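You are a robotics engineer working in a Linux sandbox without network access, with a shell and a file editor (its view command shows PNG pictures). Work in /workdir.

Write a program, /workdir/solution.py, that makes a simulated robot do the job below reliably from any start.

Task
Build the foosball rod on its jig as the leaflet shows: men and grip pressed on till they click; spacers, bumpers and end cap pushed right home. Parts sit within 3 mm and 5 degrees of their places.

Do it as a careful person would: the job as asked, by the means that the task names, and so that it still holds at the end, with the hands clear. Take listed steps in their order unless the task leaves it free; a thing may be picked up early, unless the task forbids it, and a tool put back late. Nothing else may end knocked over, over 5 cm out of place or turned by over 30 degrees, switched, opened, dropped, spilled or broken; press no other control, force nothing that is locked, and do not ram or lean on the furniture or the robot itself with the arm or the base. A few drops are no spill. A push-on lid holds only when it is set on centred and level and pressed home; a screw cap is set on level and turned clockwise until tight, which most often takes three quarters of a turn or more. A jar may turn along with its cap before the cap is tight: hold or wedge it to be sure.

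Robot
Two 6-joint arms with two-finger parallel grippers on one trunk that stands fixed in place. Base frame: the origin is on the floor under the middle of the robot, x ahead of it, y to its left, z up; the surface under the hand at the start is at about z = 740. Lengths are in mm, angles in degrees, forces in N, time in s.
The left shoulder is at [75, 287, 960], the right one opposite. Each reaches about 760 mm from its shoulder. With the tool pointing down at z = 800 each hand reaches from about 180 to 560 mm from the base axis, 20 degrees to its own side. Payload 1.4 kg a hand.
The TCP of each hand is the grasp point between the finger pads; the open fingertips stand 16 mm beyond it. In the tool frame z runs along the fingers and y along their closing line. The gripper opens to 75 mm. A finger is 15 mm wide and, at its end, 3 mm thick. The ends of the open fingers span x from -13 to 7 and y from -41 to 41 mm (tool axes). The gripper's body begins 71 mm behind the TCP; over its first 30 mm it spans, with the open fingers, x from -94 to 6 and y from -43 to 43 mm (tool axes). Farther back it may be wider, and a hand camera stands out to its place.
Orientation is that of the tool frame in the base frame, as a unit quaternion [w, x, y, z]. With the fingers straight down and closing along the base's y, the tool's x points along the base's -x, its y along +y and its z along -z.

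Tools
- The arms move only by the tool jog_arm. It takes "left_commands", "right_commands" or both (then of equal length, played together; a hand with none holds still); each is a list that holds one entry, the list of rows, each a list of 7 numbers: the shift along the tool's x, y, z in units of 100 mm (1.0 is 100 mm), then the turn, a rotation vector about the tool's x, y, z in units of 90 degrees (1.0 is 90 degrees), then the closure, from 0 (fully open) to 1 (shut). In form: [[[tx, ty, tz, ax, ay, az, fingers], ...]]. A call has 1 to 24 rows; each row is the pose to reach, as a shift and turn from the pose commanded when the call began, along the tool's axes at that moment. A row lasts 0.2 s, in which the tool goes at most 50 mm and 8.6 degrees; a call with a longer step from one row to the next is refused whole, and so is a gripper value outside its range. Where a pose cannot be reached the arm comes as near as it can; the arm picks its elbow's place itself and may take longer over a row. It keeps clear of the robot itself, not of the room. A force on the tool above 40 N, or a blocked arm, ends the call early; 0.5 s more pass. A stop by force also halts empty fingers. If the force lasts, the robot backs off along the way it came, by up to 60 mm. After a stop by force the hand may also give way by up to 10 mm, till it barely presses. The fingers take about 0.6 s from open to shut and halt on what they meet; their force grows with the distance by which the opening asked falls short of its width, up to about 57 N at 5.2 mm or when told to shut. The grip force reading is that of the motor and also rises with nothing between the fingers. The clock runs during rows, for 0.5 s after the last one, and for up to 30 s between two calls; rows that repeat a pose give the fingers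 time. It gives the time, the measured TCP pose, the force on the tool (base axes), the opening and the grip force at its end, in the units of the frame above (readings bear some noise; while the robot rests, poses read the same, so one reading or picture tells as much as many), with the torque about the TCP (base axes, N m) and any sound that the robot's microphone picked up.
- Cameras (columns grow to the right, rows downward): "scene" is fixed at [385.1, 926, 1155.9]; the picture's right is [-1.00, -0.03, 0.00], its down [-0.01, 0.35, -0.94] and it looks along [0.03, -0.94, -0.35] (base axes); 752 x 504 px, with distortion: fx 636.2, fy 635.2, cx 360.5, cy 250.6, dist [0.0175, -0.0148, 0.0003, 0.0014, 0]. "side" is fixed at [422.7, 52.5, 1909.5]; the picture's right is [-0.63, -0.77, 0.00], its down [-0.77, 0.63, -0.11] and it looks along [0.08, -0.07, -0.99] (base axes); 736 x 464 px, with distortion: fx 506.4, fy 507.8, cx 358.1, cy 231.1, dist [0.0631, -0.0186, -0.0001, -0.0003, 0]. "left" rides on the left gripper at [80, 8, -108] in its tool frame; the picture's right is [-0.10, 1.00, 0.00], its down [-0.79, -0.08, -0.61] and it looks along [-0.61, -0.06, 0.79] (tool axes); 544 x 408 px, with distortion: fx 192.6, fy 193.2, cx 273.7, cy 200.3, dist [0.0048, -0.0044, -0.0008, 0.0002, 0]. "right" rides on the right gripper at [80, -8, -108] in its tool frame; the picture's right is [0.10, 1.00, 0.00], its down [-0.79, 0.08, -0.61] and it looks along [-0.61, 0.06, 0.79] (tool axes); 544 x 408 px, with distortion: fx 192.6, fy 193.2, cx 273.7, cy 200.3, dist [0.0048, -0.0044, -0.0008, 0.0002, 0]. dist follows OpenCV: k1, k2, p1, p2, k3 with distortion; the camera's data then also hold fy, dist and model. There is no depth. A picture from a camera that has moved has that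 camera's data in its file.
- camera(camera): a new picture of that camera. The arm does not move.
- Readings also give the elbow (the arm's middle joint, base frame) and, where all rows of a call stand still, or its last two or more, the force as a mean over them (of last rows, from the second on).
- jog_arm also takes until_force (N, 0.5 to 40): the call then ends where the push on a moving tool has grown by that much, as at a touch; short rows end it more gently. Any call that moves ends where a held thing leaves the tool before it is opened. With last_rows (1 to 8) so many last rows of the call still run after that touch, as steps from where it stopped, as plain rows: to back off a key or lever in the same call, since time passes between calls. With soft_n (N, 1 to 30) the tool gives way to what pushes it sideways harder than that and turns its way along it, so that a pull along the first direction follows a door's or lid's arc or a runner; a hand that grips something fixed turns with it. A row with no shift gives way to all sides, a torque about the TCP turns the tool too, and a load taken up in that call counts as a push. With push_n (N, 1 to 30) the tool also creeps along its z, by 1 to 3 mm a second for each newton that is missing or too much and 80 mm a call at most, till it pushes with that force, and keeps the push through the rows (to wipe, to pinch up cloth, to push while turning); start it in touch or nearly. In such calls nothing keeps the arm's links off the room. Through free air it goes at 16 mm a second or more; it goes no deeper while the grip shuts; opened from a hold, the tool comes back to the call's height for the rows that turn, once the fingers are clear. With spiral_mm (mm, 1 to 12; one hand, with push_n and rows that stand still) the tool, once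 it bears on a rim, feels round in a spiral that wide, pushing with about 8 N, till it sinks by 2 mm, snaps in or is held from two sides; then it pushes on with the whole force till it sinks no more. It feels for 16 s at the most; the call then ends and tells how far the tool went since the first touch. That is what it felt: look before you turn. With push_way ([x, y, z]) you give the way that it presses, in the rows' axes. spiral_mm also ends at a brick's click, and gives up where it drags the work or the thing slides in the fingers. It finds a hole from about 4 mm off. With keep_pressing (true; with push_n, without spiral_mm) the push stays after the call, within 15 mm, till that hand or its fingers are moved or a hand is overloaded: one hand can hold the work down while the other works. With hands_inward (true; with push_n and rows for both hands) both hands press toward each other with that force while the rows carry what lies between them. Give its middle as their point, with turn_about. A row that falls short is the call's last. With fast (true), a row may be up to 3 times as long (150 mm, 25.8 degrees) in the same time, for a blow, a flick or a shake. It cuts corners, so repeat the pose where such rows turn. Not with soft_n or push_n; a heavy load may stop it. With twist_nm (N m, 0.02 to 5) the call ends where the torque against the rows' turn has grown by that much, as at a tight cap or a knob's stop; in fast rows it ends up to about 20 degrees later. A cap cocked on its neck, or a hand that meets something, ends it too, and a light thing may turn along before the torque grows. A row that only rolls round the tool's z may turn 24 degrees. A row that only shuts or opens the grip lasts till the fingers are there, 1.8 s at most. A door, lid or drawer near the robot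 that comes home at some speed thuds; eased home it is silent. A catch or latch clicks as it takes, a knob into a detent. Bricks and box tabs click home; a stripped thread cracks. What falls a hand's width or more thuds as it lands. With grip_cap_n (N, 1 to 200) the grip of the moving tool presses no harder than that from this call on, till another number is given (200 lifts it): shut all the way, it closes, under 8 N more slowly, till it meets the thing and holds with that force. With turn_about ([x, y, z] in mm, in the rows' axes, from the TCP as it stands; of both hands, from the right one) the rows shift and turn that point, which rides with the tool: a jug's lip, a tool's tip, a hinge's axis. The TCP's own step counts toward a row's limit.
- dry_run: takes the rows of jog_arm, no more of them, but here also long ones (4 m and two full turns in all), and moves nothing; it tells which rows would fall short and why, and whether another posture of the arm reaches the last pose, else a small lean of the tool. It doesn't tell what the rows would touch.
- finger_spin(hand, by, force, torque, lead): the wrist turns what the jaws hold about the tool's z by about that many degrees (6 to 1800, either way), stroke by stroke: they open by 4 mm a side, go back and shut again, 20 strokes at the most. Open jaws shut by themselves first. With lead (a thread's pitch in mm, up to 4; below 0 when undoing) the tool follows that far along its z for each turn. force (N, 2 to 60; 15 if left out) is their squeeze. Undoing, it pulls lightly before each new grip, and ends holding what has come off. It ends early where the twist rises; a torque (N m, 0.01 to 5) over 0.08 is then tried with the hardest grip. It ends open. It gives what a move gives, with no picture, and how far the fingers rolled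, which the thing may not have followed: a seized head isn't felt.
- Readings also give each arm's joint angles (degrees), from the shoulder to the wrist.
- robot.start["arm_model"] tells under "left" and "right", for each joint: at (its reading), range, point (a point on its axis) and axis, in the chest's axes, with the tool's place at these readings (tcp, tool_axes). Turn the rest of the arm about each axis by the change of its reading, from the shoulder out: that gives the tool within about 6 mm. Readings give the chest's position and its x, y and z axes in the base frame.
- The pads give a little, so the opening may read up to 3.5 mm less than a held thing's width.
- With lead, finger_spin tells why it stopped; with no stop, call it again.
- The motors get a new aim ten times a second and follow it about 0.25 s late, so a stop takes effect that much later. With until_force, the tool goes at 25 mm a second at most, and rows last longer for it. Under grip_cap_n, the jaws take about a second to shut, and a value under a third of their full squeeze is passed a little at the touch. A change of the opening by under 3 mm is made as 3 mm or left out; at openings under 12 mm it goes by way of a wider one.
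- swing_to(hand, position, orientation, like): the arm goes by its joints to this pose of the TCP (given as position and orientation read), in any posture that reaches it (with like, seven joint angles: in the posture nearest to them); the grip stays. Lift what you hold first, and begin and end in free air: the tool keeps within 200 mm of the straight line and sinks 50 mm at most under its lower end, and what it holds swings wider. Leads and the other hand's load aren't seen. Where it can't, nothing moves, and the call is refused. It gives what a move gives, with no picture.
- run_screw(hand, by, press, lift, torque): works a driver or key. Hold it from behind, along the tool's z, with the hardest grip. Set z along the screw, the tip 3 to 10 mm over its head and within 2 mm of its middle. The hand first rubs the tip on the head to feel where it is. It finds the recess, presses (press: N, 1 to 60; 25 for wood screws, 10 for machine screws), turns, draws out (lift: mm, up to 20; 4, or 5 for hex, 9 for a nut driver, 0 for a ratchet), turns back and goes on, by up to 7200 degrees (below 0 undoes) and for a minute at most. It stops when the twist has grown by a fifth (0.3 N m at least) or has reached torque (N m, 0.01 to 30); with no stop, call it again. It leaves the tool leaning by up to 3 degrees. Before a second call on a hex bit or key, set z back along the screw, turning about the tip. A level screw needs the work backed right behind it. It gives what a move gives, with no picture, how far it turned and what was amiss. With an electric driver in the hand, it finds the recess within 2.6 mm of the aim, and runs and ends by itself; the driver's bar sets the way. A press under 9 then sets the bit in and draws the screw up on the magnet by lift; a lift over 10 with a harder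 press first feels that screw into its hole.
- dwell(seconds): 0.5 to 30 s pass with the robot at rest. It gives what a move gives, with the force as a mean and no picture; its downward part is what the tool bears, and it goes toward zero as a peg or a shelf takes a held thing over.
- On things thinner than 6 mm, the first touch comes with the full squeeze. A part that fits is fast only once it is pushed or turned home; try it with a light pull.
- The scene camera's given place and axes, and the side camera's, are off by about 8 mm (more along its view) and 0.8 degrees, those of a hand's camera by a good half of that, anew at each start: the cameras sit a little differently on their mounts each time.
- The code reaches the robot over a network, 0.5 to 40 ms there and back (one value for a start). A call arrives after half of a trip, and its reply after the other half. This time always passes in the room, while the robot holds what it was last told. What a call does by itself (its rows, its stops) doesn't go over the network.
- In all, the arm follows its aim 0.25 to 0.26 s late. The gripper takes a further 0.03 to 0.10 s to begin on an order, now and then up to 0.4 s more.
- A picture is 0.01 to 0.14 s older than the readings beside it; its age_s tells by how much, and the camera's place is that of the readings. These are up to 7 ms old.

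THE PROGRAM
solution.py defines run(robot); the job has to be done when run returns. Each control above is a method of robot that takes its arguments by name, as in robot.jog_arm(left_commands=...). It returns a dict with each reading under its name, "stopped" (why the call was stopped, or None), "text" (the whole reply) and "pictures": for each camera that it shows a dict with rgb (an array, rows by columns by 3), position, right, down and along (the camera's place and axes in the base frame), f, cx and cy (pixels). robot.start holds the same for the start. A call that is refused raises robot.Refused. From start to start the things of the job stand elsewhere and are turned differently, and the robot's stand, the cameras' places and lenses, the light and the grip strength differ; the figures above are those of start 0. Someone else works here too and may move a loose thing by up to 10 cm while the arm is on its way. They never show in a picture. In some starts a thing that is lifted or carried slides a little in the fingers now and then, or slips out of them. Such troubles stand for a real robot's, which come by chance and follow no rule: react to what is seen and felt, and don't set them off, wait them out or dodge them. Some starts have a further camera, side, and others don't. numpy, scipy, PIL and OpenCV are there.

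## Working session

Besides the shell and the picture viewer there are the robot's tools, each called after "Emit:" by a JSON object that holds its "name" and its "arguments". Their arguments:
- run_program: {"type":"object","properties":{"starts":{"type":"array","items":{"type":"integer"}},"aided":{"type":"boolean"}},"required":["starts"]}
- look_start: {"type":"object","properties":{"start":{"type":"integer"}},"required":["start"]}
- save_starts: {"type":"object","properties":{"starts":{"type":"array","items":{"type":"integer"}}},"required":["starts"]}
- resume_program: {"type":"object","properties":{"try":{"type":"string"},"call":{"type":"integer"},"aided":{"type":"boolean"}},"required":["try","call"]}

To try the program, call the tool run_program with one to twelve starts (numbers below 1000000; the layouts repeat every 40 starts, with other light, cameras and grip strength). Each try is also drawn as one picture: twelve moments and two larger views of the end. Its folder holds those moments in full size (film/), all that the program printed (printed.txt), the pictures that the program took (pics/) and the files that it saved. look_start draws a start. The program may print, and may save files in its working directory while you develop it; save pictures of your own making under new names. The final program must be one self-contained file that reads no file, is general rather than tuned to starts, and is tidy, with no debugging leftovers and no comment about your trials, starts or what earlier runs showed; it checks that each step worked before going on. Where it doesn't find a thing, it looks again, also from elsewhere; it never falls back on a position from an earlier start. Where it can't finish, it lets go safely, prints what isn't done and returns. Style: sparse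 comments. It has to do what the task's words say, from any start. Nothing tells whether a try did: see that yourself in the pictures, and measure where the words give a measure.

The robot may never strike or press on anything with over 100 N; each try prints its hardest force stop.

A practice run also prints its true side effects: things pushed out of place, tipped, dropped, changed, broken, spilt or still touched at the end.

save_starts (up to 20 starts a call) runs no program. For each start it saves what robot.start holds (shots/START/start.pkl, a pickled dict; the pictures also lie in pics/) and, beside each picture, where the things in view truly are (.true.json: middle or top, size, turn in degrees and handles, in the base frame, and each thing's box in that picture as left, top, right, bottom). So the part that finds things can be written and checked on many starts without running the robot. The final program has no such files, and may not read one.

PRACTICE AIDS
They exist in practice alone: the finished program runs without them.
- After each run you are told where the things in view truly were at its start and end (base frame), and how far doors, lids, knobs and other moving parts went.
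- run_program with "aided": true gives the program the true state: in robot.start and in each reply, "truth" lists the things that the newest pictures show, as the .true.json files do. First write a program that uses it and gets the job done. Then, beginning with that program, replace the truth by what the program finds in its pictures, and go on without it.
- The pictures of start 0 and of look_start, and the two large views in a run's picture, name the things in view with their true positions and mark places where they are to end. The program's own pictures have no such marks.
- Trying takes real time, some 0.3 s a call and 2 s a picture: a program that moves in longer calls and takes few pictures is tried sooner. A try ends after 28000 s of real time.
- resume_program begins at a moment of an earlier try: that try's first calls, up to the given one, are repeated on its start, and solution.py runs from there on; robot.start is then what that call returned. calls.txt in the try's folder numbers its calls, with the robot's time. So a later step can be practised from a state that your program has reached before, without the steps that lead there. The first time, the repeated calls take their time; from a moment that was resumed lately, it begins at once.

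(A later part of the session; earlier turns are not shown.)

```bash
cd /workdir; cat src/a_base.py src/b_vision.py
```

```text
"""Builds the foosball rod on its jig with two soft arms, guided by edge fits of known shapes."""
import itertools

import cv2
import numpy as np
from scipy import ndimage
from scipy.optimize import linear_sum_assignment
from scipy.spatial import ConvexHull
from scipy.spatial.transform import Rotation

EX, EY, EZ = np.eye(3)
ORIGIN = np.zeros(3)
SIDE = {"left": 1, "right": -1}
norm = np.linalg.norm


class Trouble(Exception):
    """A step did not go as it should."""


# ---------------------------------------------------------------- poses (mm, degrees; also in stacks)

def turn(vector):
    vector = np.radians(np.asarray(vector, float))
    return Rotation.from_rotvec(vector.reshape(-1, 3)).as_matrix().reshape(vector.shape + (3,))


def rotvec(R):
    return np.degrees(Rotation.from_matrix(R[..., :3, :3].reshape(-1, 3, 3)).as_rotvec()).reshape(R.shape[:-2] + (3,))


def pose(p=ORIGIN, R=np.eye(3)):
    p = np.asarray(p, float)
    M = np.zeros(np.broadcast_shapes(p.shape[:-1], R.shape[:-2]) + (4, 4))
    M[..., :3, :3], M[..., :3, 3], M[..., 3, 3] = R[..., :3, :3], p, 1
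    return M


def spin(axis, angle):
    return pose(R=turn(np.multiply.outer(angle, axis)))


def rx(angle):
    return spin(EX, angle)


def ry(angle):
    return spin(EY, angle)


def rz(angle):
    return spin(EZ, angle)


def place(M):
    return M[..., :3, 3]


def inv(M):
    R = np.swapaxes(M[..., :3, :3], -1, -2)
    return pose(-(R @ M[..., :3, 3:])[..., 0], R)


def carry(M, points):
    points = np.asarray(points, float)
    return points @ np.swapaxes(M[..., :3, :3], -1, -2) + (place(M) if points.ndim == 1 else place(M)[..., None, :])


def shifted(M, d):
    return pose(place(M) + d, M)


def twist(x, centre):
    """The motion that shifts by x[:3] and turns by x[3:] about centre."""
    R = turn(x[..., 3:6])
    return pose(centre + x[..., :3] - R @ centre, R)


def gap(A, B):
    """Shift and turn, in world axes, that take pose B to pose A."""
    return np.concatenate([place(A) - place(B), rotvec(A @ inv(B))], -1)


def nudged(M, x):
    x = np.asarray(x, float)
    return pose(place(M) + x[..., :3], turn(x[..., 3:]) @ M[..., :3, :3])


def unit(v):
    return v / np.maximum(norm(v, axis=-1, keepdims=True), 1e-9)


def angle(x, y):
    return np.degrees(np.arctan2(y, x))


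def wrap(a):
    return (a + 180) % 360 - 180


def cos(a):
    return np.cos(np.radians(a))


def sin(a):
    return np.sin(np.radians(a))


def spread(shift, tilt, axes=np.eye(3)):
    """Covariance of a twist from its standard deviations along the given axes."""
    A = np.kron(np.eye(2), axes[:3, :3])
    return A @ np.diag(np.r_[np.broadcast_to(shift, 3), np.broadcast_to(tilt, 3)] ** 2) @ A.T


def grid(*axes):
    return np.array(list(itertools.product(*axes)), float)


DOWN = ry(180)

# ---------------------------------------------------------------- arm kinematics

LIMITS = np.array([[-140, 140], [-80, 112], [20, 170], [-86, 86], [6, 174], [-116, 116]])


def links(q, s):
    """Frames of the six joints and of the tool, in the base frame; s is 1 for the left arm, -1 for the right."""
    q = np.moveaxis(q, -1, 0)
    steps = (pose([60, 300 * s, 960], rz(-s * q[0])), pose([20, 0, 0], ry(q[1])), pose([0, 0, 264], ry(q[2] - 90)),
             pose([245, 0, 60], ry(q[3])), pose([74, 0, 0], rz(s * (q[4] - 90))), pose([35.3, 0, 0], rx(-s * q[5])),
             pose([131, 0, -44], ry(90)))
    return list(itertools.accumulate(steps, np.matmul))


def joint_axes(frames, s):
    return np.stack([F[..., :3, :3] @ a for F, a in zip(frames, (-s * EZ, EY, EY, EY, s * EZ, -s * EX))], -2)


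def joints(M, s):
    """Joint angles, elbow up, for a tool pose, and the mm of reach to spare."""
    wx, wy, wz = np.moveaxis(carry(M, [-44, 0, -166.3]) - [60, 300 * s, 960], -1, 0)
    yaw = angle(wx, wy)
    R = rz(-yaw) @ M
    pitch, swing = angle(R[..., 0, 2], -R[..., 2, 2]), np.degrees(np.arcsin(np.clip(R[..., 1, 2], -1, 1)))
    x, z = np.hypot(wx, wy) - 20 - 74 * cos(pitch), wz + 74 * sin(pitch)
    d, fore = np.hypot(x, z), np.hypot(245, 60)
    bend = np.degrees(np.arccos(np.clip((d * d - 264 ** 2 - fore ** 2) / (2 * 264 * fore), -1, 1)))
    shoulder = angle(z, x) - angle(264 + fore * cos(bend), fore * sin(bend))
    elbow = bend + angle(245, 60)
    R = rz(-swing) @ ry(-pitch) @ R
    return np.stack([-s * yaw, shoulder, elbow, wrap(pitch - shoulder - elbow + 90), 90 + s * swing,
                     -s * angle(R[..., 1, 1], R[..., 2, 1])], -1), 264 + fore - d


# ---------------------------------------------------------------- shapes and their edges

TABLE, WOOD, RED, WHITE, BLACK, STEEL, FINGER = range(7)


def box(x0, x1, y0, y1, z0, z1):
    return grid((x0, x1), (y0, y1), (z0, z1))


def circle(r, z, n=24):
    a = np.arange(n) * 360 / n
    return np.c_[r * cos(a), r * sin(a), np.full(n, float(z))]


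def cylinder(r, z0, z1, n=24):
    return np.r_[circle(r, z0, n), circle(r, z1, n)]


class Shape:
    """Convex parts as (corners, material) and flat marks as (corners, normal, material)."""

    def __init__(self, parts, marks=(), step=1.5):
        corners, edges, self.planes = [], [], []
        count = 0
        for points, _ in parts:
            hull = ConvexHull(points)
            n = hull.equations[:, :3]
            self.planes.append(hull.equations[np.unique(np.round(hull.equations, 3) + 0.0, axis=0, return_index=True)[1]])
            for i, (simplex, others) in enumerate(zip(hull.simplices, hull.neighbors)):
                for k, j in enumerate(others):
                    if j > i and n[i] @ n[j] < 0.9995:
                        edges.append((*(np.delete(simplex, k) + count), *n[i], *n[j], -1))
            corners.append(points)
            count += len(points)
        for points, normal, material in marks:
            edges += [(count + i, count + (i + 1) % len(points), *normal, *normal, material) for i in range(len(points))]
            corners.append(points)
            count += len(points)
        self.parts, self.material = zip(*parts)
        self.corners = np.vstack(corners)
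        self.middles = np.array([(p.min(0) + p.max(0)) / 2 for p in self.parts])
        self.radii = np.array([norm(p - c, axis=1).max() for p, c in zip(self.parts, self.middles)])
        self.hull = self.corners[ConvexHull(self.corners).vertices]
        edges = np.array(edges)
        a, b = self.corners[edges[:, :2].T.astype(int)]
        pieces = np.ceil(norm(b - a, axis=1) / step).astype(int)
        which = np.repeat(np.arange(len(edges)), pieces)
        share = np.concatenate([(np.arange(k) + 0.5) / k for k in pieces])[:, None]
        self.points, self.tangents = a[which] + share * (b - a)[which], unit(b - a)[which]
        self.lengths = (norm(b - a, axis=1) / pieces)[which]
        self.n1, self.n2, self.mark = edges[which, 2:5], edges[which, 5:8], edges[which, 8].astype(int)
        self.smooth = ((self.n1 * self.n2).sum(1) > 0.86) & (self.mark < 0)
        self.lot = np.arange(len(which)) * 0.618034 % 1


def cast(bodies, eye, rays):
    """Distance, material and normal of the first hit of each unit ray on (shape, pose) bodies."""
    best, material, normal = np.full(len(rays), np.inf), np.zeros(len(rays), int), np.tile(EZ, (len(rays), 1))
    for shape, M in bodies:
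        start, local = (eye - place(M)) @ M[:3, :3], rays @ M[:3, :3]
        to = shape.middles - start
        near = (to ** 2).sum(1) - np.maximum(local @ to.T, 0) ** 2 < shape.radii ** 2
        for k in np.flatnonzero(near.any(0)):
            i, planes = np.flatnonzero(near[:, k]), shape.planes[k]
            slope = local[i] @ planes[:, :3].T + 1e-12
            t = -(planes[:, :3] @ start + planes[:, 3]) / slope
            entries = np.where(slope < 0, t, -np.inf)
            entry = entries.max(1)
            hit = (entry > 0) & (entry < np.where(slope > 0, t, np.inf).min(1)) & (entry < best[i])
            i = i[hit]
            best[i], material[i], normal[i] = entry[hit], shape.material[k], planes[entries[hit].argmax(1), :3] @ M[:3, :3].T
    return best, material, normal


class View:
    """A picture with its lens, the camera's pose, the bodies in its way and the channels in which edges are sought."""

    def __init__(self, picture):
        self.rgb = picture["rgb"]
        self.f = np.array([picture["f"], picture.get("fy", picture["f"])])
        self.c = np.array([picture["cx"], picture["cy"]])
        self.dist = np.asarray(picture.get("dist", np.zeros(5)), float)
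        u, _, v = np.linalg.svd(np.array([picture["right"], picture["down"], picture["along"]]).T)
        self.pose = pose(picture["position"], u @ v)
        self.size = np.array(self.rgb.shape[1::-1])
        self.hand = []
        r, g, b = np.moveaxis(cv2.GaussianBlur(self.rgb.astype(np.float32), (0, 0), 0.6), 2, 0)
        self.light = (r + g + b) / 3
        level = np.percentile(self.light, 70)
        self.bright = np.log(self.light + 0.6 * level)
        self.red = (r - 1.6 * g + 0.6 * b) / (r + 0.15 * level)
        self.warm = (r - b) / (self.light + 0.4 * level)
        self.blue = np.log(b + 0.6 * level)

    @property
    def eye(self):
        return place(self.pose)

    def project(self, points):
        p = (points - self.eye) @ self.pose[:3, :3]
        z = np.maximum(p[..., 2], 1e-3)
        x, y = np.clip(p[..., 0] / z, -2.5, 2.5), np.clip(p[..., 1] / z, -2.5, 2.5)
        k1, k2, p1, p2, k3 = self.dist
        s = np.minimum(x * x + y * y, 1.1 * ((self.size / self.f / 2) ** 2).sum())
        radial = 1 + s * (k1 + s * (k2 + s * k3))
        return np.stack([x * radial + 2 * p1 * x * y + p2 * (s + 2 * x * x),
                         y * radial + 2 * p2 * x * y + p1 * (s + 2 * y * y)], -1) * self.f + self.c

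    def rays(self, pixels):
        K = np.array([[self.f[0], 0, self.c[0]], [0, self.f[1], self.c[1]], [0, 0, 1]])
        xy = cv2.undistortPoints(np.asarray(pixels, float).reshape(-1, 1, 2), K, self.dist)[:, 0]
        return unit(np.c_[xy, np.ones(len(xy))]) @ self.pose[:3, :3].T

    def on_plane(self, pixels, z):
        d = self.rays(pixels)
        return self.eye + d * ((z - self.eye[2]) / np.minimum(d[:, 2], -1e-3))[:, None]

    def inside(self, pixels, margin=2):
        return ((pixels > margin) & (pixels < self.size - 1 - margin)).all(-1)

    def sample(self, channel, pixels):
        count = pixels.size // 2
        rows = np.resize(pixels.astype(np.float32), (count // 1024 + 1, 1024, 2))
        values = cv2.remap(channel, rows, None, cv2.INTER_LINEAR, borderMode=cv2.BORDER_REPLICATE)
        return values.ravel()[:count].reshape(pixels.shape[:-1])

    def outline(self, bodies):
        """The pixels that the bodies cover."""
        mask = np.zeros(self.rgb.shape[:2], np.uint8)
        for shape, M in bodies:
            for part in shape.parts:
                points = carry(M, part)
                if ((points - self.eye) @ self.pose[:3, 2]).min() > 1:
                    cv2.fillConvexPoly(mask, cv2.convexHull(np.round(self.project(points) * 8).astype(np.int32)), 1, shift=3)
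        return mask


class Edges:
    """The visible edge points of some bodies, with the material on either side of each."""

    def __init__(self, view, bodies, others=(), spacing=2.5, most=900):
        eye, found = view.eye, []
        for shape, M in bodies:
            to_eye = carry(inv(M), eye) - shape.points
            a, b = (shape.n1 * to_eye).sum(1) > 0, (shape.n2 * to_eye).sum(1) > 0
            i = np.flatnonzero(np.where(shape.smooth, a != b, a | b))
            p = carry(M, shape.points[i])
            uv = view.project(p)
            along = view.project(p + 0.2 * shape.tangents[i] @ M[:3, :3].T) - uv
            size = norm(along, axis=1) * 5 * shape.lengths[i]
            keep = view.inside(uv) & ((p - eye) @ view.pose[:3, 2] > 15)
            found.append(np.c_[p, uv, unit(along), shape.lot[i] / (size + 1e-9), shape.mark[i]][keep])
        found = np.vstack(found)
        found = found[found[:, 7] < 1 / spacing]
        found = found[np.argsort(found[:, 7])[:most * 4]]
        everything = [*bodies, *others, *view.hand]
        depth = norm(found[:, :3] - eye, axis=1)
        found = found[cast(everything, eye, unit(found[:, :3] - eye))[0] > depth - 0.35][:int(most * 1.5)]
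        uv, across, mark = found[:, 3:5], found[:, [6, 5]] * [1, -1], found[:, 8].astype(int)
        sides, keep = np.zeros((len(found), 2), int), np.zeros(len(found), bool)
        if len(found):
            (t0, m0, n0), (t1, m1, n1) = (cast(everything, eye, view.rays(uv + s * across)) for s in (-0.8, 0.8))
            jump = np.abs(np.minimum(t0, 1e4) - np.minimum(t1, 1e4)) > 0.06 * norm(found[:, :3] - eye, axis=1)
            # Marks run anticlockwise round their normal, which tells the side they lie on.
            sides = np.c_[m0, np.where(mark >= 0, mark, m1)]
            keep = (m0 != m1) | ((n0 * n1).sum(1) < 0.85) | jump | (mark >= 0)
            keep &= ~np.isin(sides, (BLACK, FINGER)).all(1)
        keep &= np.cumsum(keep) <= most
        self.view, self.points, self.uv, self.across, self.sides = view, found[keep, :3], uv[keep], across[keep], sides[keep]

    def slopes(self, centre):
        """Pixels that each point moves across its edge per unit of twist about centre."""
        view = self.view
        p = carry(inv(view.pose), self.points)
        n = self.across * view.f
        g = np.c_[n, -(n * p[:, :2]).sum(1) / p[:, 2]] / p[:, 2:] @ view.pose[:3, :3].T
        return np.c_[g, np.radians(np.cross(self.points - centre, g))]

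    def strengths(self, offsets):
        """How much like its edge the picture is at each of the half-pixel offsets across it."""
        view = self.view
        t = np.r_[offsets[0] - 0.5, offsets, offsets[-1] + 0.5]
        pixels = self.uv[:, None] + t[:, None] * self.across[:, None]
        along = self.across[:, None, ::-1] * [1, -1]

        def rise(channel, rows):
            v = sum(view.sample(channel, pixels[rows] + k * along[rows]) for k in (-1, 0, 1)) / 3
            return v[:, 2:] - v[:, :-2]

        out = np.zeros((len(pixels), len(offsets)), np.float32)
        open_rows = np.ones(len(pixels), bool)
        for materials, channel, sign, scale in (((BLACK, FINGER), view.bright, -1, 0.07), ((WHITE,), view.blue, 1, 0.1),
                                                ((RED,), view.red, 1, 0.05), ((STEEL,), view.warm, -1, 0.06)):
            side = np.isin(self.sides, materials).astype(int) @ [-1, 1]
            rows = open_rows & (side != 0)
            if rows.any():
                out[rows] = np.maximum(rise(channel, rows) * sign * side[rows, None], 0) / scale
            open_rows &= ~rows
        if open_rows.any():
            out[open_rows] = np.abs(rise(view.bright, open_rows)) / 0.035
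        return out * view.inside(pixels[:, 1:-1], 0)


def peaks(edges, reach=4):
    """Offsets and weights of the edge-like peaks across each point, of no weight where there is none."""
    t = np.arange(-reach - 0.5, reach + 1, 0.5)
    s = np.vstack([e.strengths(t) for e in edges])
    a, b, c = s[:, :-2], s[:, 1:-1], s[:, 2:]
    top = (b > a) & (b >= c) & (b > 0.2)
    return t[1:-1] + 0.25 * (a - c) / np.minimum(a - 2 * b + c, -1e-6) * top, top * b ** 2 / (1 + b ** 1.5)


def search(edges, J, cov, rng):
    """The twist within the prior that lays most edge points on edges, by narrowing random trials."""
    some = rng.permutation(len(J))[:400]
    root = np.linalg.cholesky(cov + 1e-8 * np.eye(6))
    J = (J[some] @ root).astype(np.float32)
    wide = np.percentile(norm(J, axis=1), 80)
    if wide < 0.7:
        return np.zeros(6)
    reach = min(np.ceil(3 * wide) + 2, 70)
    t = np.arange(-reach, reach + 0.5, 0.5)
    s = np.vstack([e.strengths(t) for e in edges])[some] ** 2
    s = s / (1 + s)
    s = s - ndimage.uniform_filter1d(s, 31, axis=1, mode="nearest") * 0.7
    rows = np.arange(len(s)) * len(t)
    trials, scale = rng.standard_normal((4000, 6)) * 1.2, 1.0
    for _ in range(9):
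        scale *= 0.6
        blur = max(1.0, wide * scale * 0.6)
        smooth = ndimage.gaussian_filter1d(s, blur, axis=1, mode="constant").ravel() * blur ** 0.5
        at = np.clip((trials.astype(np.float32) @ J.T - t[0]) * 2 + 0.5, 0, len(t) - 1).astype(np.int32)
        best = trials[np.argsort(0.4 * (trials ** 2).sum(1) - smooth[at + rows].sum(1))[:40]]
        if wide * scale < 0.3:
            break
        a, b, c = best[rng.integers(40, size=(3, 1200))]
        trials = np.r_[best, a + (b - c) * 0.5 + rng.standard_normal((1200, 6)) * scale * 0.3]
    return root @ best[0]


class Fit:
    """Moves bodies as one, within a prior on their twist about centre, till their edges match the views."""

    def __init__(self, views, bodies, centre, cov, others=(), riders=(), most=900, seek=True):
        rng = np.random.default_rng(0)
        prior = np.linalg.inv(cov + 1e-8 * np.eye(6))
        x, info, left = np.zeros(6), prior, cov
        for stage in range(0 if seek else 2, 4):
            M = twist(x, centre)
            edges = [Edges(view, [(s, M @ P) for s, P in bodies], [*others, *((s, M @ P) for s, P in riders)], most=most)
                     for view in views]
            J = np.vstack([e.slopes(centre + x[:3]) for e in edges])
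            self.count, self.score = len(J), 0.0
            if self.count < 12:
                break
            if stage < 2:
                x = x + search(edges, J, left, rng)
                left = np.linalg.inv(prior + J.T @ J / len(J) / 2.5 ** 2)
                continue
            offsets, weights = peaks(edges)
            d = np.zeros(6)
            for sigma in (1.5, 1.2, 0.9, 0.7) if stage == 2 else (0.8, 0.6, 0.6):
                w = weights * np.exp(-0.5 * ((offsets - (J @ d)[:, None]) / sigma) ** 2)
                aim, w = (w * offsets).sum(1) / (w.sum(1) + 1e-9), w.sum(1) / (w.sum(1) + 0.35)
                # Neighbouring points err together, so many of them count for few.
                k = w / (0.8 ** 2 + 0.002 * len(w))
                info = prior + J.T @ (J * k[:, None])
                d = np.linalg.solve(info, J.T @ (k * aim) - prior @ x)
            x, self.score = x + d, w.mean()
        self.x, self.move, self.cov = x, twist(x, centre), np.linalg.inv(info)
        self.surprise = float(np.sqrt(x @ prior @ x))


def best_fit(views, bodies, centre, cov, others=(), most=500):
    """The better of a fit close to where the bodies are thought to be and one after a search."""
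    return max((Fit(views, bodies, centre, cov * share, others, most=most) for share in (0.25, 1)), key=lambda fit: fit.score)
```

```bash
cd /workdir; cat src/c_shapes.py src/d_arm.py
```

```text
# ---------------------------------------------------------------- the things, in the jig's frame
# Its origin is on the table under the middle nest; x points to the men's heads and y along the rod.

NESTS = np.arange(-240.0, 241, 120)
AXIS = 47.1
ROD_END = 465.0
ROD_REST = pose([84, 0, 30])
CRADLES = {"spacer": (-185, 365, 28.6), "bumper": (-185, 420, 29), "cap": (-121, 395, 28.2), "grip": (-121, 395, 30.6)}


def jig_shape():
    parts = [box(-85.1, 49.1, -279.8, 279.8, 0, 11.1), box(74.3, 93.7, -288, 288, 0, 4)]
    screws = [(x, y, 11.4) for x in (-70.4, 34.4) for y in (-180, 180)]
    for y in NESTS:
        nest = [box(-21.2, 19.1, -14.9, 14.9, 11, 33.1), box(-72, -60.3, -10.9, 10.9, 11, 40.2),
                box(-24.1, -21.2, -19, 19, 11, 36.5), box(19.1, 21.9, -19, 19, 11, 36.5)]
        nest += [box(*x, s * 16.2, s * 19, 11, 36.5) for x in ((-21.2, -12.7), (12.1, 19.1)) for s in (-1, 1)]
        parts += [p + [0, y, 0] for p in nest]
    for s in (-1, 1):
        parts.append(box(-197.3, -110.6, s * 350.3, s * 439.8, 0, 3.3))
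        screws += [(-155.4, s * y, 3.6) for y in (365, 425)]
        for t in (-1, 1):
            parts += [box(84 + t * 7.7, 84 + t * 19.4, s * 288, s * 312, 0, 30.4),
                      box(-185 + t * 8, -185 + t * 10.5, s * 356.5, s * 373.5, 3.3, 17.6),
                      box(-185 + t * 8, -185 + t * 10.5, s * 406.3, s * 433.7, 3.3, 17.6),
                      box(-121 + t * 7, -121 + t * 9.5, 379, 411, 3.3, 17.6) if s > 0 else
                      box(-121 + t * 7.5, -121 + t * 10, -438.5, -351, 3.3, 16.3)]
    return Shape([(p, WOOD) for p in parts], [(circle(3.3, 0, 12) + at, EZ, STEEL) for at in screws])


def rod_shape():
    parts = [(carry(rx(-90), cylinder(7.95, y, y + 155)), STEEL) for y in np.arange(-ROD_END, ROD_END, 155)]
    pin = np.r_[cylinder(2, -10.5, 10.5, 12), cylinder(0.8, -12.5, 12.5, 12)]
    return Shape(parts + [(pin + [0, y, 0], BLACK) for y in NESTS])


def shell_shape(striped):
    """Half a man, lying as it is fitted, with its origin where the rod's axis will pass."""
    arc = [(8.27 * cos(a), -8.27 * sin(a)) for a in (0, 30, 60, 90)]
    sections = []
    for s, end in ((-1, -20.05), (1, 18.2)):
        sections.append([(end, 0), (s * 8.27, 0), (s * 8.27, -14), (end, -14)])
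        sections += [[(s * x0, z0), (s * x1, z1), (s * x1, -14), (s * x0, -14)] for (x0, z0), (x1, z1) in zip(arc, arc[1:])]
    parts = [np.array([(x, y, z) for x, z in section for y in (-15.07, 15.07)]) for section in sections]
    head = np.vstack([circle(cos(e), -sin(e), 20) for e in (0, 22, 45, 67)] + [-EZ])
    parts += [np.r_[grid([-20.05], (-11.8, 11.8), (-8.8, 0)), grid([-55.6], (-7.4, 7.4), (-5.5, 0))],
              box(-75.8, -55.6, -10.8, 10.8, -6.3, 0), box(18.2, 24, -5.1, 5.1, -4.6, 0), head * [10.7, 10.7, 8.5] + [29.9, 0, 0]]
    marks = [(circle(2.5, -8, 12), EZ, BLACK), (circle(2.5, -14, 12)[::-1], -EZ, BLACK)]
    if striped:
        marks += [(grid(x, (-13.9, 13.9), [-14])[[0, 1, 3, 2]], -EZ, WHITE) for x in ((-15.2, -7.6), (6.75, 14.4))]
    M = rx(180 * striped)
    return Shape([(carry(M, p), RED) for p in parts], [(carry(M, p), carry(M, n), m) for p, n, m in marks])


def tube_shape(radius, half, material, bore=0):
    """A ring or sleeve about its z axis."""
    if bore:
        outer, inner = (cylinder(r, -half, half).reshape(2, 24, 3) for r in (radius, bore))
        parts = [np.r_[outer[:, np.arange(k, k + 3) % 24].reshape(-1, 3), inner[:, [k, (k + 2) % 24]].reshape(-1, 3)]
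                 for k in range(0, 24, 2)]
    else:
        parts = [cylinder(radius, -half, half, 32)]
    shape = Shape([(p, material) for p in parts])
    shape.radius, shape.half, shape.bore = radius, half, bore
    return shape


JIG, ROD = jig_shape(), rod_shape()
SHAPES = {"rod": ROD, "plain": shell_shape(False), "striped": shell_shape(True), "spacer": tube_shape(13.5, 5, WHITE, 8.5),
          "bumper": tube_shape(13.4, 10, BLACK, 8.3), "cap": tube_shape(12.3, 13, BLACK), "grip": tube_shape(16.1, 57, BLACK)}

# Sections of a finger in the tool's frame: z, x of its back edge, thickness.
SECTIONS = np.array([[16, -6.2, 1.7], [-13, -27.2, 7], [-48, -48, 21.6]])


def finger_shape(s):
    cuts = [np.array([(7, 0.2, z), (x, 0.2, z), (7, t, z), (x, t if z > 0 else t / 2, z)]) * [1, s, 1] for z, x, t in SECTIONS]
    return Shape([(np.r_[a, b], FINGER) for a, b in zip(cuts, cuts[1:])])


FINGERS = {s: finger_shape(s) for s in (-1, 1)}
SLIDER = Shape([(box(-70, 7, -14, 14, -75, -48), FINGER)])
PALM = Shape([(box(-94, 7, -43, 43, -101, -65), FINGER)])


def hand_bodies(M, width):
    """The two fingers, then the rest of the gripper."""
    return ([(FINGERS[s], M @ pose([0, s * width / 2, 0])) for s in (-1, 1)]
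            + [(SLIDER, M @ pose([0, s * (width / 2 + 13.5), 0])) for s in (-1, 1)] + [(PALM, M)])


# ---------------------------------------------------------------- one arm

# Base shift and tilt, joint offsets, joint sag, tool error, and the error that is left at this posture.
ARM_ERRORS = np.r_[25, 25, 15, 0.7, 0.7, 1.5, 1, 1, 1, 3, 3, 3, 0, 0.2, 0.3, 0.6, 0.3, 0.3,
                   1.2, 1.2, 1.2, 0.5, 0.5, 0.5, 0.9, 0.9, 0.9, 0.15, 0.15, 0.15]
STIFFNESS = np.array([80, 80, 80, 10, 10, 10])  # N m a radian
LAG = np.array([0.1, 0.38, 0.06, 0.06, 0.2, 0.1])  # degrees that friction holds each joint back


def between(A, B, count):
    """Poses on the straight way from A to B, without A."""
    return nudged(A, np.outer(np.arange(1, count + 1) / count, gap(B, A)))


class Arm:
    """Moves a hand in the jig's frame, through a model of its readings' errors that pictures keep up to date."""

    def __init__(self, robot, name):
        self.robot, self.name, self.s = robot, name, SIDE[name]
        self.base, self.errors, self.cov = np.eye(4), np.zeros(30), np.diag(ARM_ERRORS ** 2)
        self.read(robot.start)
        self.aim, self.seen_at = self.reading, self.q
        self.opening, self.load, self.held, self.in_hand = self.width, 0.0, None, None
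        self.stay()
        self.told_mount = inv(self.reading) @ View(robot.start["pictures"][name]).pose
        self.mount, self.mount_cov = self.told_mount, spread(4, 0.45)

    def read(self, reply):
        w, *xyz = reply[self.name + "_orientation"]
        self.reading = pose(reply[self.name + "_position"], Rotation.from_quat([*xyz, w]).as_matrix())
        self.width = reply[self.name + "_gripper_width"]
        self.force = self.base[:3, :3] @ reply.get(self.name + "_mean force", reply[self.name + "_ft_force"])

    @property
    def q(self):
        return joints(self.reading, self.s)[0]

    @property
    def tool(self):
        return self.model(self.q, self.errors)

    def sag(self, q):
        """The lever of the hand's weight about each joint."""
        frames = links(q, self.s)
        levers = carry(frames[-1], [-40, 0, -90])[..., None, :] - np.stack([place(F) for F in frames[:6]], -2)
        return (np.cross(EZ, levers) * joint_axes(frames, self.s)).sum(-1) / 150

    def ends(self, x):
        return self.base @ twist(x[..., :6], np.array([60, 300 * self.s, 960])), twist(x[..., 18:24], ORIGIN)

    def model(self, q, x):
        base, tip = self.ends(x)
        return nudged(base @ links(q + x[..., 6:12] + x[..., 12:18] * self.sag(q), self.s)[-1] @ tip, x[..., 24:])

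    def solve(self, M):
        """The joint readings at which the tool is truly at M, and the reach to spare."""
        base, tip = self.ends(self.errors)
        q, spare = joints(inv(base) @ nudged(M, -self.errors[24:]) @ inv(tip), self.s)
        q = q - self.errors[6:12]
        return q - self.errors[12:18] * self.sag(q), spare

    def strain(self, M):
        """A cost that grows near the arm's limits and is infinite beyond them."""
        q, spare = self.solve(M)
        room = np.minimum(q - LIMITS[:, 0], LIMITS[:, 1] - q).min(-1)
        return np.where((room > 0) & (spare > 4), 4 / (spare + 1e-3) + 1 / (room + 1), np.inf)

    # -------- sight

    def view(self):
        view = View(self.robot.camera(camera=self.name)["pictures"][self.name])
        self.reading = view.pose @ inv(self.told_mount)
        return view

    def find_fingers(self, view, width):
        view.pose, bodies = self.mount, hand_bodies(np.eye(4), width)
        fit = Fit([view], bodies[:2], ORIGIN, self.mount_cov, bodies[2:])
        if fit.score > 0.35:
            self.mount, self.mount_cov = inv(fit.move) @ self.mount, fit.cov + spread(0.3, 0.05)

    def pose_view(self, view, q, width):
        tool = self.model(q, self.errors)
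        view.pose, view.hand = tool @ self.mount, hand_bodies(tool, width)
        return tool

    def locate(self, view, q, width, landmarks, others):
        """Corrects the model by how the landmarks lie in a picture taken at the joint readings q."""
        keep = np.r_[np.ones(24), np.full(6, 0.9 * np.exp(-norm(q - self.seen_at) / 25))]
        self.errors, self.seen_at = self.errors * keep, q
        self.cov = self.cov * np.outer(keep, keep) + np.diag(ARM_ERRORS ** 2 * (1 - keep ** 2))
        tool = self.pose_view(view, q, width)
        H = gap(tool, self.model(q, self.errors + np.eye(30) * 0.01)).T / 0.01
        S = H @ self.cov @ H.T
        fit = Fit([view], landmarks, place(tool), S * 1.5, riders=others)
        if fit.score > 0.3:
            gain = self.cov @ H.T @ np.linalg.inv(S)
            for _ in range(3):
                self.errors = self.errors + gain @ gap(self.model(q, self.errors), inv(fit.move) @ tool)
            self.cov = self.cov - gain @ (S - fit.cov / 1.5) @ gain.T
            self.pose_view(view, q, width)
        return fit

    # -------- motion

    def give(self, q, force):
        """How far beyond q the soft joints have to be sent for the tool to press with that force."""
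        frames = links(q, self.s)
        levers = place(frames[-1])[..., None, :] - np.stack([place(F) for F in frames[:6]], -2)
        force = np.asarray(force, float) @ self.base[:3, :3]
        return np.degrees((np.cross(levers, force[..., None, :]) * joint_axes(frames, self.s)).sum(-1) / 1000 / STIFFNESS)

    def orders(self, poses, force=ORIGIN):
        """The joint angles to ask for on the way through the poses."""
        q = np.clip(self.solve(np.array(poses))[0], *(LIMITS + [-1, 1]).T)
        leads = []
        for step in np.diff(np.r_[[self.asked], q], axis=0):
            self.heading = np.clip(self.heading + step / 0.15, -1, 1)
            leads.append(self.heading * LAG)
        self.goal, self.asked = poses[-1], q[-1]
        return q + leads + self.give(q, force + EZ * self.load) + self.trim

    def inch(self, shifts, point=ORIGIN):
        """Changes of the joint angles that shift a point of the tool a little without the shoulder, which sticks most."""
        tip, q = pose(point), self.q
        J = gap(self.model(q + np.eye(6) * 0.01, self.errors) @ tip, self.tool @ tip).T * [[100], [100], [100], [120], [120], [120]]
        return shifts @ np.linalg.solve(J.T @ J + np.diag([0.1, 900, 0.1, 0.1, 0.1, 0.1]), J[:3].T).T

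    def way(self, M, step=12):
        """Poses on the straight way from where the hand was last sent to M."""
        d = gap(M, self.goal)
        return [*between(self.goal, M, int(max(norm(d[:3]) / step, norm(d[3:]) / 6)) + 1), M]

    def follow(self, poses, force=ORIGIN, wobble=0, **options):
        return play({self: self.orders(poses, force) + wobble}, **options)

    def slide(self, M, step=12, force=ORIGIN):
        return self.follow(self.way(M, step), force)

    def grip(self, opening):
        return grip([self], opening)

    def stay(self):
        """Takes the place where the hand is as the one where it should be."""
        self.goal, self.asked, self.heading, self.trim = self.tool, self.q, np.zeros(6), np.zeros(6)


def play(tracks, **options):
    """Plays joint angles, as many for each arm, as rows. Returns the last reply."""
    arms = list(tracks)
    rows, last = [], np.array([arm.aim for arm in arms])
    for aims in np.stack([links(np.array(tracks[arm]), arm.s)[-1] for arm in arms], 1):
        step = gap(aims, last)
        count = int(max(norm(step[:, :3], axis=1).max() / 47, norm(step[:, 3:], axis=1).max() / 8.3)) + 1
        rows += [nudged(last, step * (k + 1) / count) for k in range(count)]
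        last = aims
    for i in range(0, len(rows), 24):
        commands = {}
        for k, arm in enumerate(arms):
            steps = inv(arm.aim) @ np.array(rows[i:i + 24])[:, k]
            closure = np.full(len(steps), np.clip(1 - arm.opening / 75, 0, 1))
            commands[arm.name + "_commands"] = [np.c_[place(steps) / 100, rotvec(steps) / 90, closure].tolist()]
        reply = arms[0].robot.jog_arm(**commands, **options)
        for arm, aim in zip(arms, rows[i:i + 24][-1]):
            arm.read(reply)
            arm.aim = aim
            if reply["stopped"]:
                arm.aim = arm.reading
                arm.stay()
        if reply["stopped"]:
            print("  STOP", reply["stopped"][:150])  #D
            break
    return reply


def grip(arms, opening):
    for arm in arms:
        arm.opening = opening
    return play({arm: [joints(arm.aim, arm.s)[0]] for arm in arms})


def move(goals, step=12, force=ORIGIN):
    """Takes the hands straight to their goals, in step with each other."""
    count = max(len(arm.way(M, step)) for arm, M in goals.items()) - 1
    return play({arm: arm.orders([*between(arm.goal, M, count), M], force) for arm, M in goals.items()})


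def settle(goals, within, tries=4, point=ORIGIN):
    """Edges the hands on till that point of each is within so many mm, along each axis, of where its goal has it."""
    if max(norm(gap(M, arm.goal) * [1, 1, 1, 3, 3, 3]) for arm, M in goals.items()) > 5:
        move(goals, 6)
    for arm, M in goals.items():
        q = arm.solve(M)[0]
        arm.goal, arm.asked, arm.trim = M, q, arm.trim + arm.asked - q
    for k in range(tries + 1):
        misses = np.array([carry(M, point) - carry(arm.tool, point) for arm, M in goals.items()])
        if k == tries or norm(misses / within, axis=1).max() < 1:
            print("    settle", k, misses.round(1).tolist())  #D
            return
        for arm, miss in zip(goals, misses):
            arm.trim = arm.trim + arm.inch(np.clip(miss, -5, 5) * (0.8 if k == 0 else 0.6), point)
        play({arm: arm.orders([M]) for arm, M in goals.items()})
```

```bash
cd /workdir; cat src/e_plan.py src/f_find.py
```

```text
# ---------------------------------------------------------------- room for the hand

def skin(corners, step):
    """Points on the faces of an axis-parallel box."""
    low, high = corners.min(0), corners.max(0)
    points = grid(*(np.linspace(a, b, int((b - a) / step) + 2) for a, b in zip(low, high)))
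    return points[((points == low) | (points == high)).any(1)]


def finger_points(width):
    z, share, s, outer = grid((16, 13, 9, 4, -2, -9, -17, -27, -37, -47, -58), np.linspace(0, 1, 7), (-1, 1), (0, 1)).T
    back, thick = -6.2 - 1.19 * (16 - z), 1.7 + 0.275 * (16 - z)
    return np.c_[7 + share * (back - 7), s * (width / 2 + outer * thick), z]


def body_points(width):
    wide = max(43, width / 2 + 27)
    return np.r_[skin(box(-94, 7, -wide, wide, -101, -62), 22), skin(box(68, 94, -20, 20, -122, -95), 14),
                 skin(box(-80, -8, -35, 35, -200, -120), 45)]


class Relief:
    """The heights of what stands on the table, on a millimetre grid, with the leaflet as a slope behind the jig."""

    CORNER = np.array([-400, -760])

    def __init__(self, bodies):
        self.top, self.maps = np.zeros((1520, 760), np.float32), {}
        for p in sorted((carry(M, p) for shape, M in bodies for p in shape.parts), key=lambda p: p[:, 2].max()):
            outline = cv2.convexHull(np.round((p[:, :2] - self.CORNER) * 8).astype(np.int32))
            cv2.fillConvexPoly(self.top, outline, float(p[:, 2].max()), shift=3)
        self.top[360:-360] = np.maximum(self.top[360:-360], np.clip((np.arange(760) + self.CORNER[0] - 145) * 2.2, 0, 330))

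    def clearance(self, points, margin):
        """How far the lowest of the points is over whatever lies within margin mm of it."""
        if margin not in self.maps:
            form = cv2.MORPH_ELLIPSE if margin < 5 else cv2.MORPH_RECT
            self.maps[margin] = cv2.dilate(self.top, cv2.getStructuringElement(form, (2 * margin + 1,) * 2))
        x, y = (np.clip(points[..., k] - self.CORNER[k] + 0.5, 0, self.top.shape[1 - k] - 1).astype(np.int32) for k in (0, 1))
        return (points[..., 2] - self.maps[margin][y, x]).min(-1)

    def crowding(self, tools, width):
        """A cost that grows as the hand at each pose nears other things and is infinite where it would hit them."""
        fingers, body = carry(tools, finger_points(width)), carry(tools, body_points(width))
        return (np.where((self.clearance(fingers, 0) < -0.5) | (self.clearance(body, 8) < 4), np.inf, 0)
                + 0.8 * (self.clearance(fingers, 2) < -0.5) + 0.2 * (self.clearance(fingers, 4) < -0.5))


def tool_at(tip, lean, yaw=0, tilt=0):
    """Tool poses with the middle of the fingertips at tip, leaning away from the camera, tilted sideways and turned."""
    return pose(tip, rz(yaw) @ rx(tilt) @ ry(-np.asarray(lean, float)) @ DOWN) @ pose([-0.4, 0, -16])


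def access(arm, tools, relief, openings):
    """The cost of bringing the open hand down to each pose."""
    cost = arm.strain(tools)
    good = np.isfinite(cost)
    if good.any():
        cost[good] += arm.strain(shifted(tools[good], EZ * 40))
    openings = np.broadcast_to(openings, cost.shape)
    for opening in np.unique(openings):
        good = np.isfinite(cost) & (openings == opening)
        if good.any():
            cost[good] += relief.crowding(tools[good], opening)
    return cost


class Grasps:
    """Ways to take a thing: tool poses in its frame, costs, openings, and which of them suit its fitting."""

    def __init__(self, *families):
        columns = zip(*([tools, *np.broadcast_arrays(*rest, tools[:, 0, 0])[:3]] for tools, *rest in families))
        self.tools, self.costs, self.openings, self.final = map(np.concatenate, columns)


def shell_grasps(kind):
    """Best across the torso with the camera over the foot, clear of walls and rod; else askew, or by legs or foot."""
    floor = -14 if kind == "plain" else 0
    lean = np.array([0, 6, 12, 20, 28, 35, 41, 46, 50])
    x = -1 + 0 * lean if kind == "plain" else np.interp(lean, (0, 35, 50), (-18, -11.5, -10.5))
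    tips = np.c_[x, 0 * x, floor + (1.5 if kind == "plain" else 2.5) + 6.6 * sin(lean)]
    families = [(tool_at(tips, lean), np.abs(lean - 20) / 100 + extra, opening, True) for opening, extra in ((44, 0), (37, 0.5))]
    for x, width, extra in ((-4, 30, 0.1), (-36, 20, 0.8), (-66, 22, 1.6)):
        for skew in (0, 20, 35, 50):
            lean, yaw, way = grid((-20, -10, 0, 12, 25, 36, 45, 52), (0, 180), {-skew, skew}).T
            tips = np.c_[x + 0 * lean, 0 * lean, floor + 1.5 + 6.6 * np.abs(sin(lean))]
            opening = min(75, round((width + 16 * sin(skew)) / cos(skew) + 11))
            families.append((tool_at(tips, lean, yaw + way), np.abs(lean - 10) / 100 + extra + skew / 15, opening, False))
    return Grasps(*families)


GRASPS = {kind: shell_grasps(kind) for kind in ("plain", "striped")}


def hand_points(arm):
    """Points on the hand and what it holds, in the tool's frame."""
    points = [finger_points(max(arm.width, arm.opening))[::3], body_points(75)]
    return np.vstack(points + ([carry(arm.in_hand, arm.held.shape.hull)] if arm.held else []))


def route(arm, M, relief):
    """Poses that lead up, across and down to M, high enough to pass over everything."""
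    here, points = arm.goal, hand_points(arm)
    qa, qb = arm.solve(here)[0], arm.solve(M)[0]
    count = int(max(norm(place(M) - place(here)) / 40, np.abs(qb - qa).max() / 7)) + 2
    share = (0.5 - 0.5 * cos(np.arange(count + 1) * 180 / count)) * 0.4 + np.linspace(0, 0.6, count + 1)
    path = pose(place(here) + np.outer(share, place(M) - place(here)), arm.model(qa + np.outer(share, qb - qa), arm.errors))
    lack = 22 - relief.clearance(carry(path, points), 16)
    if lack.max() > 0:
        path[:, 2, 3] = np.maximum(path[:, 2, 3], (path[:, 2, 3] + lack)[lack > 0].max())
    up, down = (int(d / 22 + 0.8) for d in (path[0, 2, 3] - here[2, 3], path[-1, 2, 3] - M[2, 3]))
    return [*(between(here, path[0], up) if up else []), *path, *([path[-1], *between(path[-1], M, down)] if down else []), M, M]


def viewpoint(arm, point, distance, relief, yaws=(0, -30, 30)):
    """A tool pose whose camera sees the point from as steeply above as the arm allows."""
    lean, yaw, far = grid(np.arange(-15, 46, 7.5), yaws, (1, 1.2)).T
    R = rz(yaw) @ ry(-lean) @ DOWN
    sight = R[:, :3, :3] @ arm.mount[:3, :3] @ unit(np.array([0, -0.33, 1]))
    tools = pose(point - sight * (distance * far)[:, None] - R[:, :3, :3] @ place(arm.mount), R)
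    cost = arm.strain(tools) + np.abs(lean) / 40 + np.abs(yaw - yaws[0]) / 150 + (far - 1) * 3
    cost[relief.clearance(carry(tools, hand_points(arm)), 16) < 15] = np.inf
    return tools[cost.argmin()] if np.isfinite(cost.min()) else None


# ---------------------------------------------------------------- finding things

WOOD_COLOUR = np.array([1, 0.81, 0.6], np.float32)


class Thing:
    def __init__(self, kind, M):
        self.kind, self.shape, self.pose, self.fitted = kind, SHAPES[kind], M, False

    @property
    def body(self):
        return self.shape, self.pose


def find_jig(view):
    """Poses of the jig in the base frame that suit the view, best first."""
    bodies = [(JIG, np.eye(4)), (ROD, ROD_REST)]
    gx, gy = (cv2.Sobel(view.bright, cv2.CV_32F, *d) / 8 for d in ((1, 0), (0, 1)))
    a, b = (cv2.GaussianBlur(c / (gx * gx + gy * gy + 0.02 ** 2), (0, 0), 1.5) for c in (gx * gx - gy * gy, 2 * gx * gy))
    trials = grid(np.arange(-60, 61, 6), np.arange(-72, 73, 8), (-16, 0, 16), (-2.4, -0.8, 0.8, 2.4))
    found = []
    for x, y in grid((480, 600, 720), (-130, 20, 170)):
        edges = Edges(view, [(s, pose([x, y, 740]) @ M) for s, M in bodies], most=300)
        if len(edges.uv) > 100:
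            poses, (u, v) = pose(trials[:, :3] + [x, y, 740], rz(trials[:, 3])), edges.across.T
            uv = view.project(carry(poses, edges.points - [x, y, 740]))
            score = ((view.sample(a, uv) * (u * u - v * v) + view.sample(b, uv) * 2 * u * v) * view.inside(uv)).mean(1)
            found.append((score.max(), poses[score.argmax()]))
    fits = [(Fit([view], [(s, J @ M) for s, M in bodies], place(J), spread((10, 10, 8), (0.8, 0.8, 1)), most=500), J)
            for _, J in sorted(found, key=lambda f: -f[0])[:4]]
    return [fit.move @ J for fit, J in sorted(fits, key=lambda f: -f[0].score)]


def colours(view):
    """How red, white and black each pixel is, from 0 to 1, against the colour of the wood."""
    if not hasattr(view, "masks"):
        uv = view.project(grid(np.arange(-210, 70, 8), np.arange(-560, 561, 8), [0]))
        view.free = 1 - cv2.dilate(view.outline(view.hand), np.ones((5, 5))).astype(np.float32)
        u, v = uv[view.inside(uv)].astype(int).T
        rgb = cv2.GaussianBlur(view.rgb.astype(np.float32), (0, 0), 0.6)
        wood = rgb[v, u][view.free[v, u] > 0]
        wood = np.median(wood if len(wood) > 20 else rgb.reshape(-1, 3), 0)
        r, g, b = np.moveaxis(rgb / wood * WOOD_COLOUR, 2, 0)
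        # Differences between the channels aren't changed by sheen.
        tan, red, light = (r - b) / 0.4, (r - 1.8 * g + 0.8 * b) / (r - 0.5 * g + 0.1), (r + g + b) / WOOD_COLOUR.sum()
        woody = ((tan > 0.5) & (red < 0.15)).astype(np.float32)
        tan, light = (c * (cv2.blur(woody, (61, 61)) + 0.02) / (cv2.blur(c * woody, (61, 61)) + 0.02) for c in (tan, light))
        view.masks = {RED: np.clip((red - 0.08) / 0.14, 0, 1) * np.clip((r - g - 0.08) / 0.08, 0, 1),
                      WHITE: np.clip((0.6 - tan / np.maximum(light, 1)) / 0.25, 0, 1) * np.clip((light - 0.8) / 0.2, 0, 1),
                      BLACK: np.clip((0.46 - tan) / 0.24, 0, 1) * np.clip((0.95 - light) / 0.2, 0, 1)}
    return view.masks


def plan_view(views, material, z, step):
    """The share of that colour at each place on the table, as seen on the plane at height z, and the places."""
    xs, ys = np.arange(-300, 170, step), np.arange(-680, 680, step)
    points = np.stack([*np.meshgrid(xs, ys), np.full((len(ys), len(xs)), z)], -1)
    total, weight = 0, 1e-12
    for view in views:
        uv, mask = view.project(points), colours(view)[material]
        far = norm(points - view.eye, axis=-1)
        w = view.inside(uv) * view.sample(view.free, uv) * (view.eye[2] / far) ** 4 * (300 / far) ** 2
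        total, weight = total + w * view.sample(mask, uv), weight + w
    return (total / weight).astype(np.float32), points


def best_views(views, points, count=2):
    """The views that show most of the points, and largest."""
    def worth(view):
        colours(view)
        uv = view.project(points)
        return (view.inside(uv) * view.sample(view.free, uv)).mean() ** 2 / norm(view.eye - points.mean(0))
    return sorted(views, key=worth, reverse=True)[:count]


def find_shells(views, others, known=()):
    """The shells that lie flat on the table and aren't among the known ones."""
    red, points = plan_view(views, RED, 8, 2.5)
    white = plan_view(views, WHITE, 14, 2.5)[0]
    for thing in known:
        for part in thing.shape.parts:
            corners = (carry(thing.pose, part) - points[0, 0])[:, :2] / 2.5
            cv2.fillConvexPoly(red, cv2.convexHull(np.round(corners).astype(np.int32)), 0)
    red = np.maximum(red, white * (cv2.dilate(red, np.ones((7, 7))) > 0.6))
    forms, scores = [], []
    for yaw in range(0, 360, 6):
        form = np.zeros((69, 69), np.uint8)
        for part in SHAPES["plain"].parts:
            cv2.fillConvexPoly(form, cv2.convexHull(np.round((carry(rz(yaw), part)[:, :2] / 2.5 + 34) * 8).astype(np.int32)), 1, shift=3)
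        forms.append(form)
        scores.append(cv2.filter2D(red, -1, (form * 1.6 - 0.6 * cv2.dilate(form, np.ones((7, 7)))) / form.sum(), borderType=0))
    scores, found = np.array(scores), []
    while scores.max() > 0.42 and len(found) < 12:
        k, j, i = np.unravel_index(scores.argmax(), scores.shape)
        M = pose(points[j, i] * [1, 1, 0], rz(6 * k))
        stripes = (carry(M, grid((-11, 10.5), np.arange(-9, 10, 3), [0])) - points[0, 0])[:, 1::-1] / 2.5
        striped = ndimage.map_coordinates(cv2.dilate(white, np.ones((3, 3))), stripes.T, order=1).mean() > 0.3
        thing = Thing("striped", M) if striped else Thing("plain", shifted(M, EZ * 14))
        best = best_views(views, carry(M, thing.shape.hull))
        fit = Fit(best, [thing.body], carry(M, [-18, 0, 7]), spread((4, 4, 1), (1, 1, 4)), [*others, *(t.body for t in [*known, *found])], most=300)
        print(f"   shell {thing.kind} {place(M)[:2]} {6 * k} match {scores.max():.2f} fit {fit.score:.2f} {fit.count} {fit.x.round(1)}")  #D
        thing.pose = fit.move @ thing.pose
        found.append(thing)
        taken = np.zeros_like(red)
        taken[j, i] = 1
        taken = cv2.filter2D(taken, -1, forms[k][::-1, ::-1].astype(np.float32), borderType=0)
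        j0, j1 = max(j - 70, 0), j + 70
        for form, score in zip(forms, scores):
            score[j0:j1] -= 2 * cv2.filter2D(taken[j0:j1], -1, form / form.sum(), borderType=0)
    return found


def along(centre, axis):
    """The pose of a tube with that middle and axis, its y level."""
    y = unit(np.cross(EZ + [1e-6, 0, 0], axis))
    return pose(centre, np.stack([np.cross(y, axis), y, axis], -1))


def evidence(view, material, others):
    """For each pixel, 1 where it has that colour, -1 where it hasn't and 0 where that tells nothing."""
    mask = colours(view)[material]
    table = np.zeros(mask.shape, np.uint8)
    rim = np.r_[grid(np.linspace(-246, 150, 30), (-595, 595), [0]), grid((-246, 150), np.linspace(-595, 595, 60), [0])]
    cv2.fillConvexPoly(table, cv2.convexHull(view.project(rim).astype(np.int32)), 1)
    alike = [(shape, M) for shape, M in others if material in shape.material or shape is ROD
             or (material == WHITE and shape is SHAPES["striped"])]
    return (2 * mask - 1) * view.free * table * (1 - cv2.dilate(view.outline(alike), np.ones((2, 2))))


def match_tube(shape, views, signs, others, centre, axis=None, scatter=6):
    """The pose near centre at which the tube's outline covers most of its colour and least else, and that score."""
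    rng, size, samples = np.random.default_rng(0), np.hypot(shape.radius, shape.half), []
    for view, sign in zip(views, signs):
        far = norm(view.eye - centre)
        across = unit(np.cross(view.eye - centre, [EX, np.cross(view.eye - centre, EX)]))
        disc = rng.permutation(grid(*[np.linspace(-1, 1, 34)] * 2))
        points = centre + disc[norm(disc, axis=1) < 1] @ across * (size + 2 * scatter)
        uv, rays = view.project(points), unit(points - view.eye)
        value = view.sample(sign, uv) * view.inside(uv) * (cast(others, view.eye, rays)[0] > far - 4)
        samples.append((view.eye, rays[value != 0].astype(np.float32), value[value != 0] * ((size + 2 * scatter) * 2 / 33) ** 2))

    def score(trials):
        c, a = trials[:, :3].astype(np.float32), unit(trials[:, 3:]).astype(np.float32)
        lowest = c[:, 2] - shape.half * np.abs(a[:, 2]) - shape.radius * np.hypot(a[:, 0], a[:, 1])
        total = -10 * np.minimum(lowest, 0) ** 2
        for eye, rays, value in samples:
            w = eye.astype(np.float32) - c
            s, slope = (w * a).sum(1, keepdims=True), a @ rays.T + 1e-7
            A, B, C = 1.00001 - slope ** 2, w @ rays.T - s * slope, (w * w).sum(1, keepdims=True) - s * s
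            t0, t1 = (-shape.half - s) / slope, (shape.half - s) / slope
            nearest, first, last = (np.sqrt(np.abs((A * t + 2 * B) * t + C))
                                    for t in (np.clip(-B / A, np.minimum(t0, t1), np.maximum(t0, t1)), t0, t1))
            cover = np.clip(np.minimum(shape.radius - nearest, np.maximum(first, last) - shape.bore + 9 * (not shape.bore)) * 0.7 + 0.5, 0, 1)
            total = total + cover @ value / len(samples)
        return total / (np.pi * shape.radius * (shape.radius / 2 + shape.half))

    axes = rng.standard_normal((400, 3)) * ([1, 1, 0.2] if shape.half > 20 else 1)
    axes = unit(axes if axis is None else axis + axes * 0.2)
    trials = np.c_[centre + rng.standard_normal((400, 3)) * scatter * 0.6, axes]
    for k in range(7):
        best = trials[np.argsort(-score(trials))[:max(8, 30 - 5 * k)]]
        noise = rng.standard_normal((160, 6)) * np.r_[[scatter * 0.5] * 3, [3 / size] * 3] * 0.68 ** k
        trials = np.r_[best, best[rng.integers(len(best), size=160)] + noise]
        trials[:, 3:] = unit(trials[:, 3:])
    return along(best[0, :3], best[0, 3:]), float(score(best[:1])[0])


def find_tubes(kinds, views, others):
    """Rings, cap and grip of the wanted kinds, wherever their colour isn't accounted for by the other bodies."""
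    found = []
    points = grid(np.arange(-240, 140, 4), np.arange(-580, 581, 4), (12, 26))
    for group in (["grip"], ["spacer"], ["bumper", "cap"]):
        wanted = [kind for kind in kinds if kind in group]
        while wanted:
            bodies, material = [*others, *(t.body for t in found)], SHAPES[wanted[0]].material[0]
            signs = {view: evidence(view, material, bodies) for view in views}
            votes, weight, size = 0, 2e-4, 26 if group == ["grip"] else 9
            for view, sign in signs.items():
                uv, far = view.project(points), norm(points - view.eye, axis=1)
                w = view.inside(uv) * view.sample(view.free, uv) * (view.eye[2] / far) ** 2 * (200 / far) ** 2
                blurred = cv2.GaussianBlur(np.maximum(sign, 0), (0, 0), size * view.f[0] / view.eye[2] * 0.6)
                votes, weight = votes + w * view.sample(blurred, uv), weight + w + 0.01
            if (votes / weight).max() < 0.1:
                break
            centre = points[(votes / weight).argmax()]
            best = best_views(views, centre + box(-20, 20, -20, 20, -10, 10), 3)
            options = [(*match_tube(SHAPES[kind], best, [signs[v] for v in best], bodies, centre, scatter=size * 0.7), kind)
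                       for kind in sorted(set(wanted))]
            print("   tube", centre, [(k, place(M).round(), M[:3, 2].round(1), round(s, 2)) for M, s, k in options])  #D
            M, score, kind = max(options, key=lambda o: o[1] * SHAPES[o[2]].radius * (SHAPES[o[2]].radius / 2 + SHAPES[o[2]].half))
            if score < 0.25:
                break
            found.append(Thing(kind, M))
            wanted.remove(kind)
    return found
```

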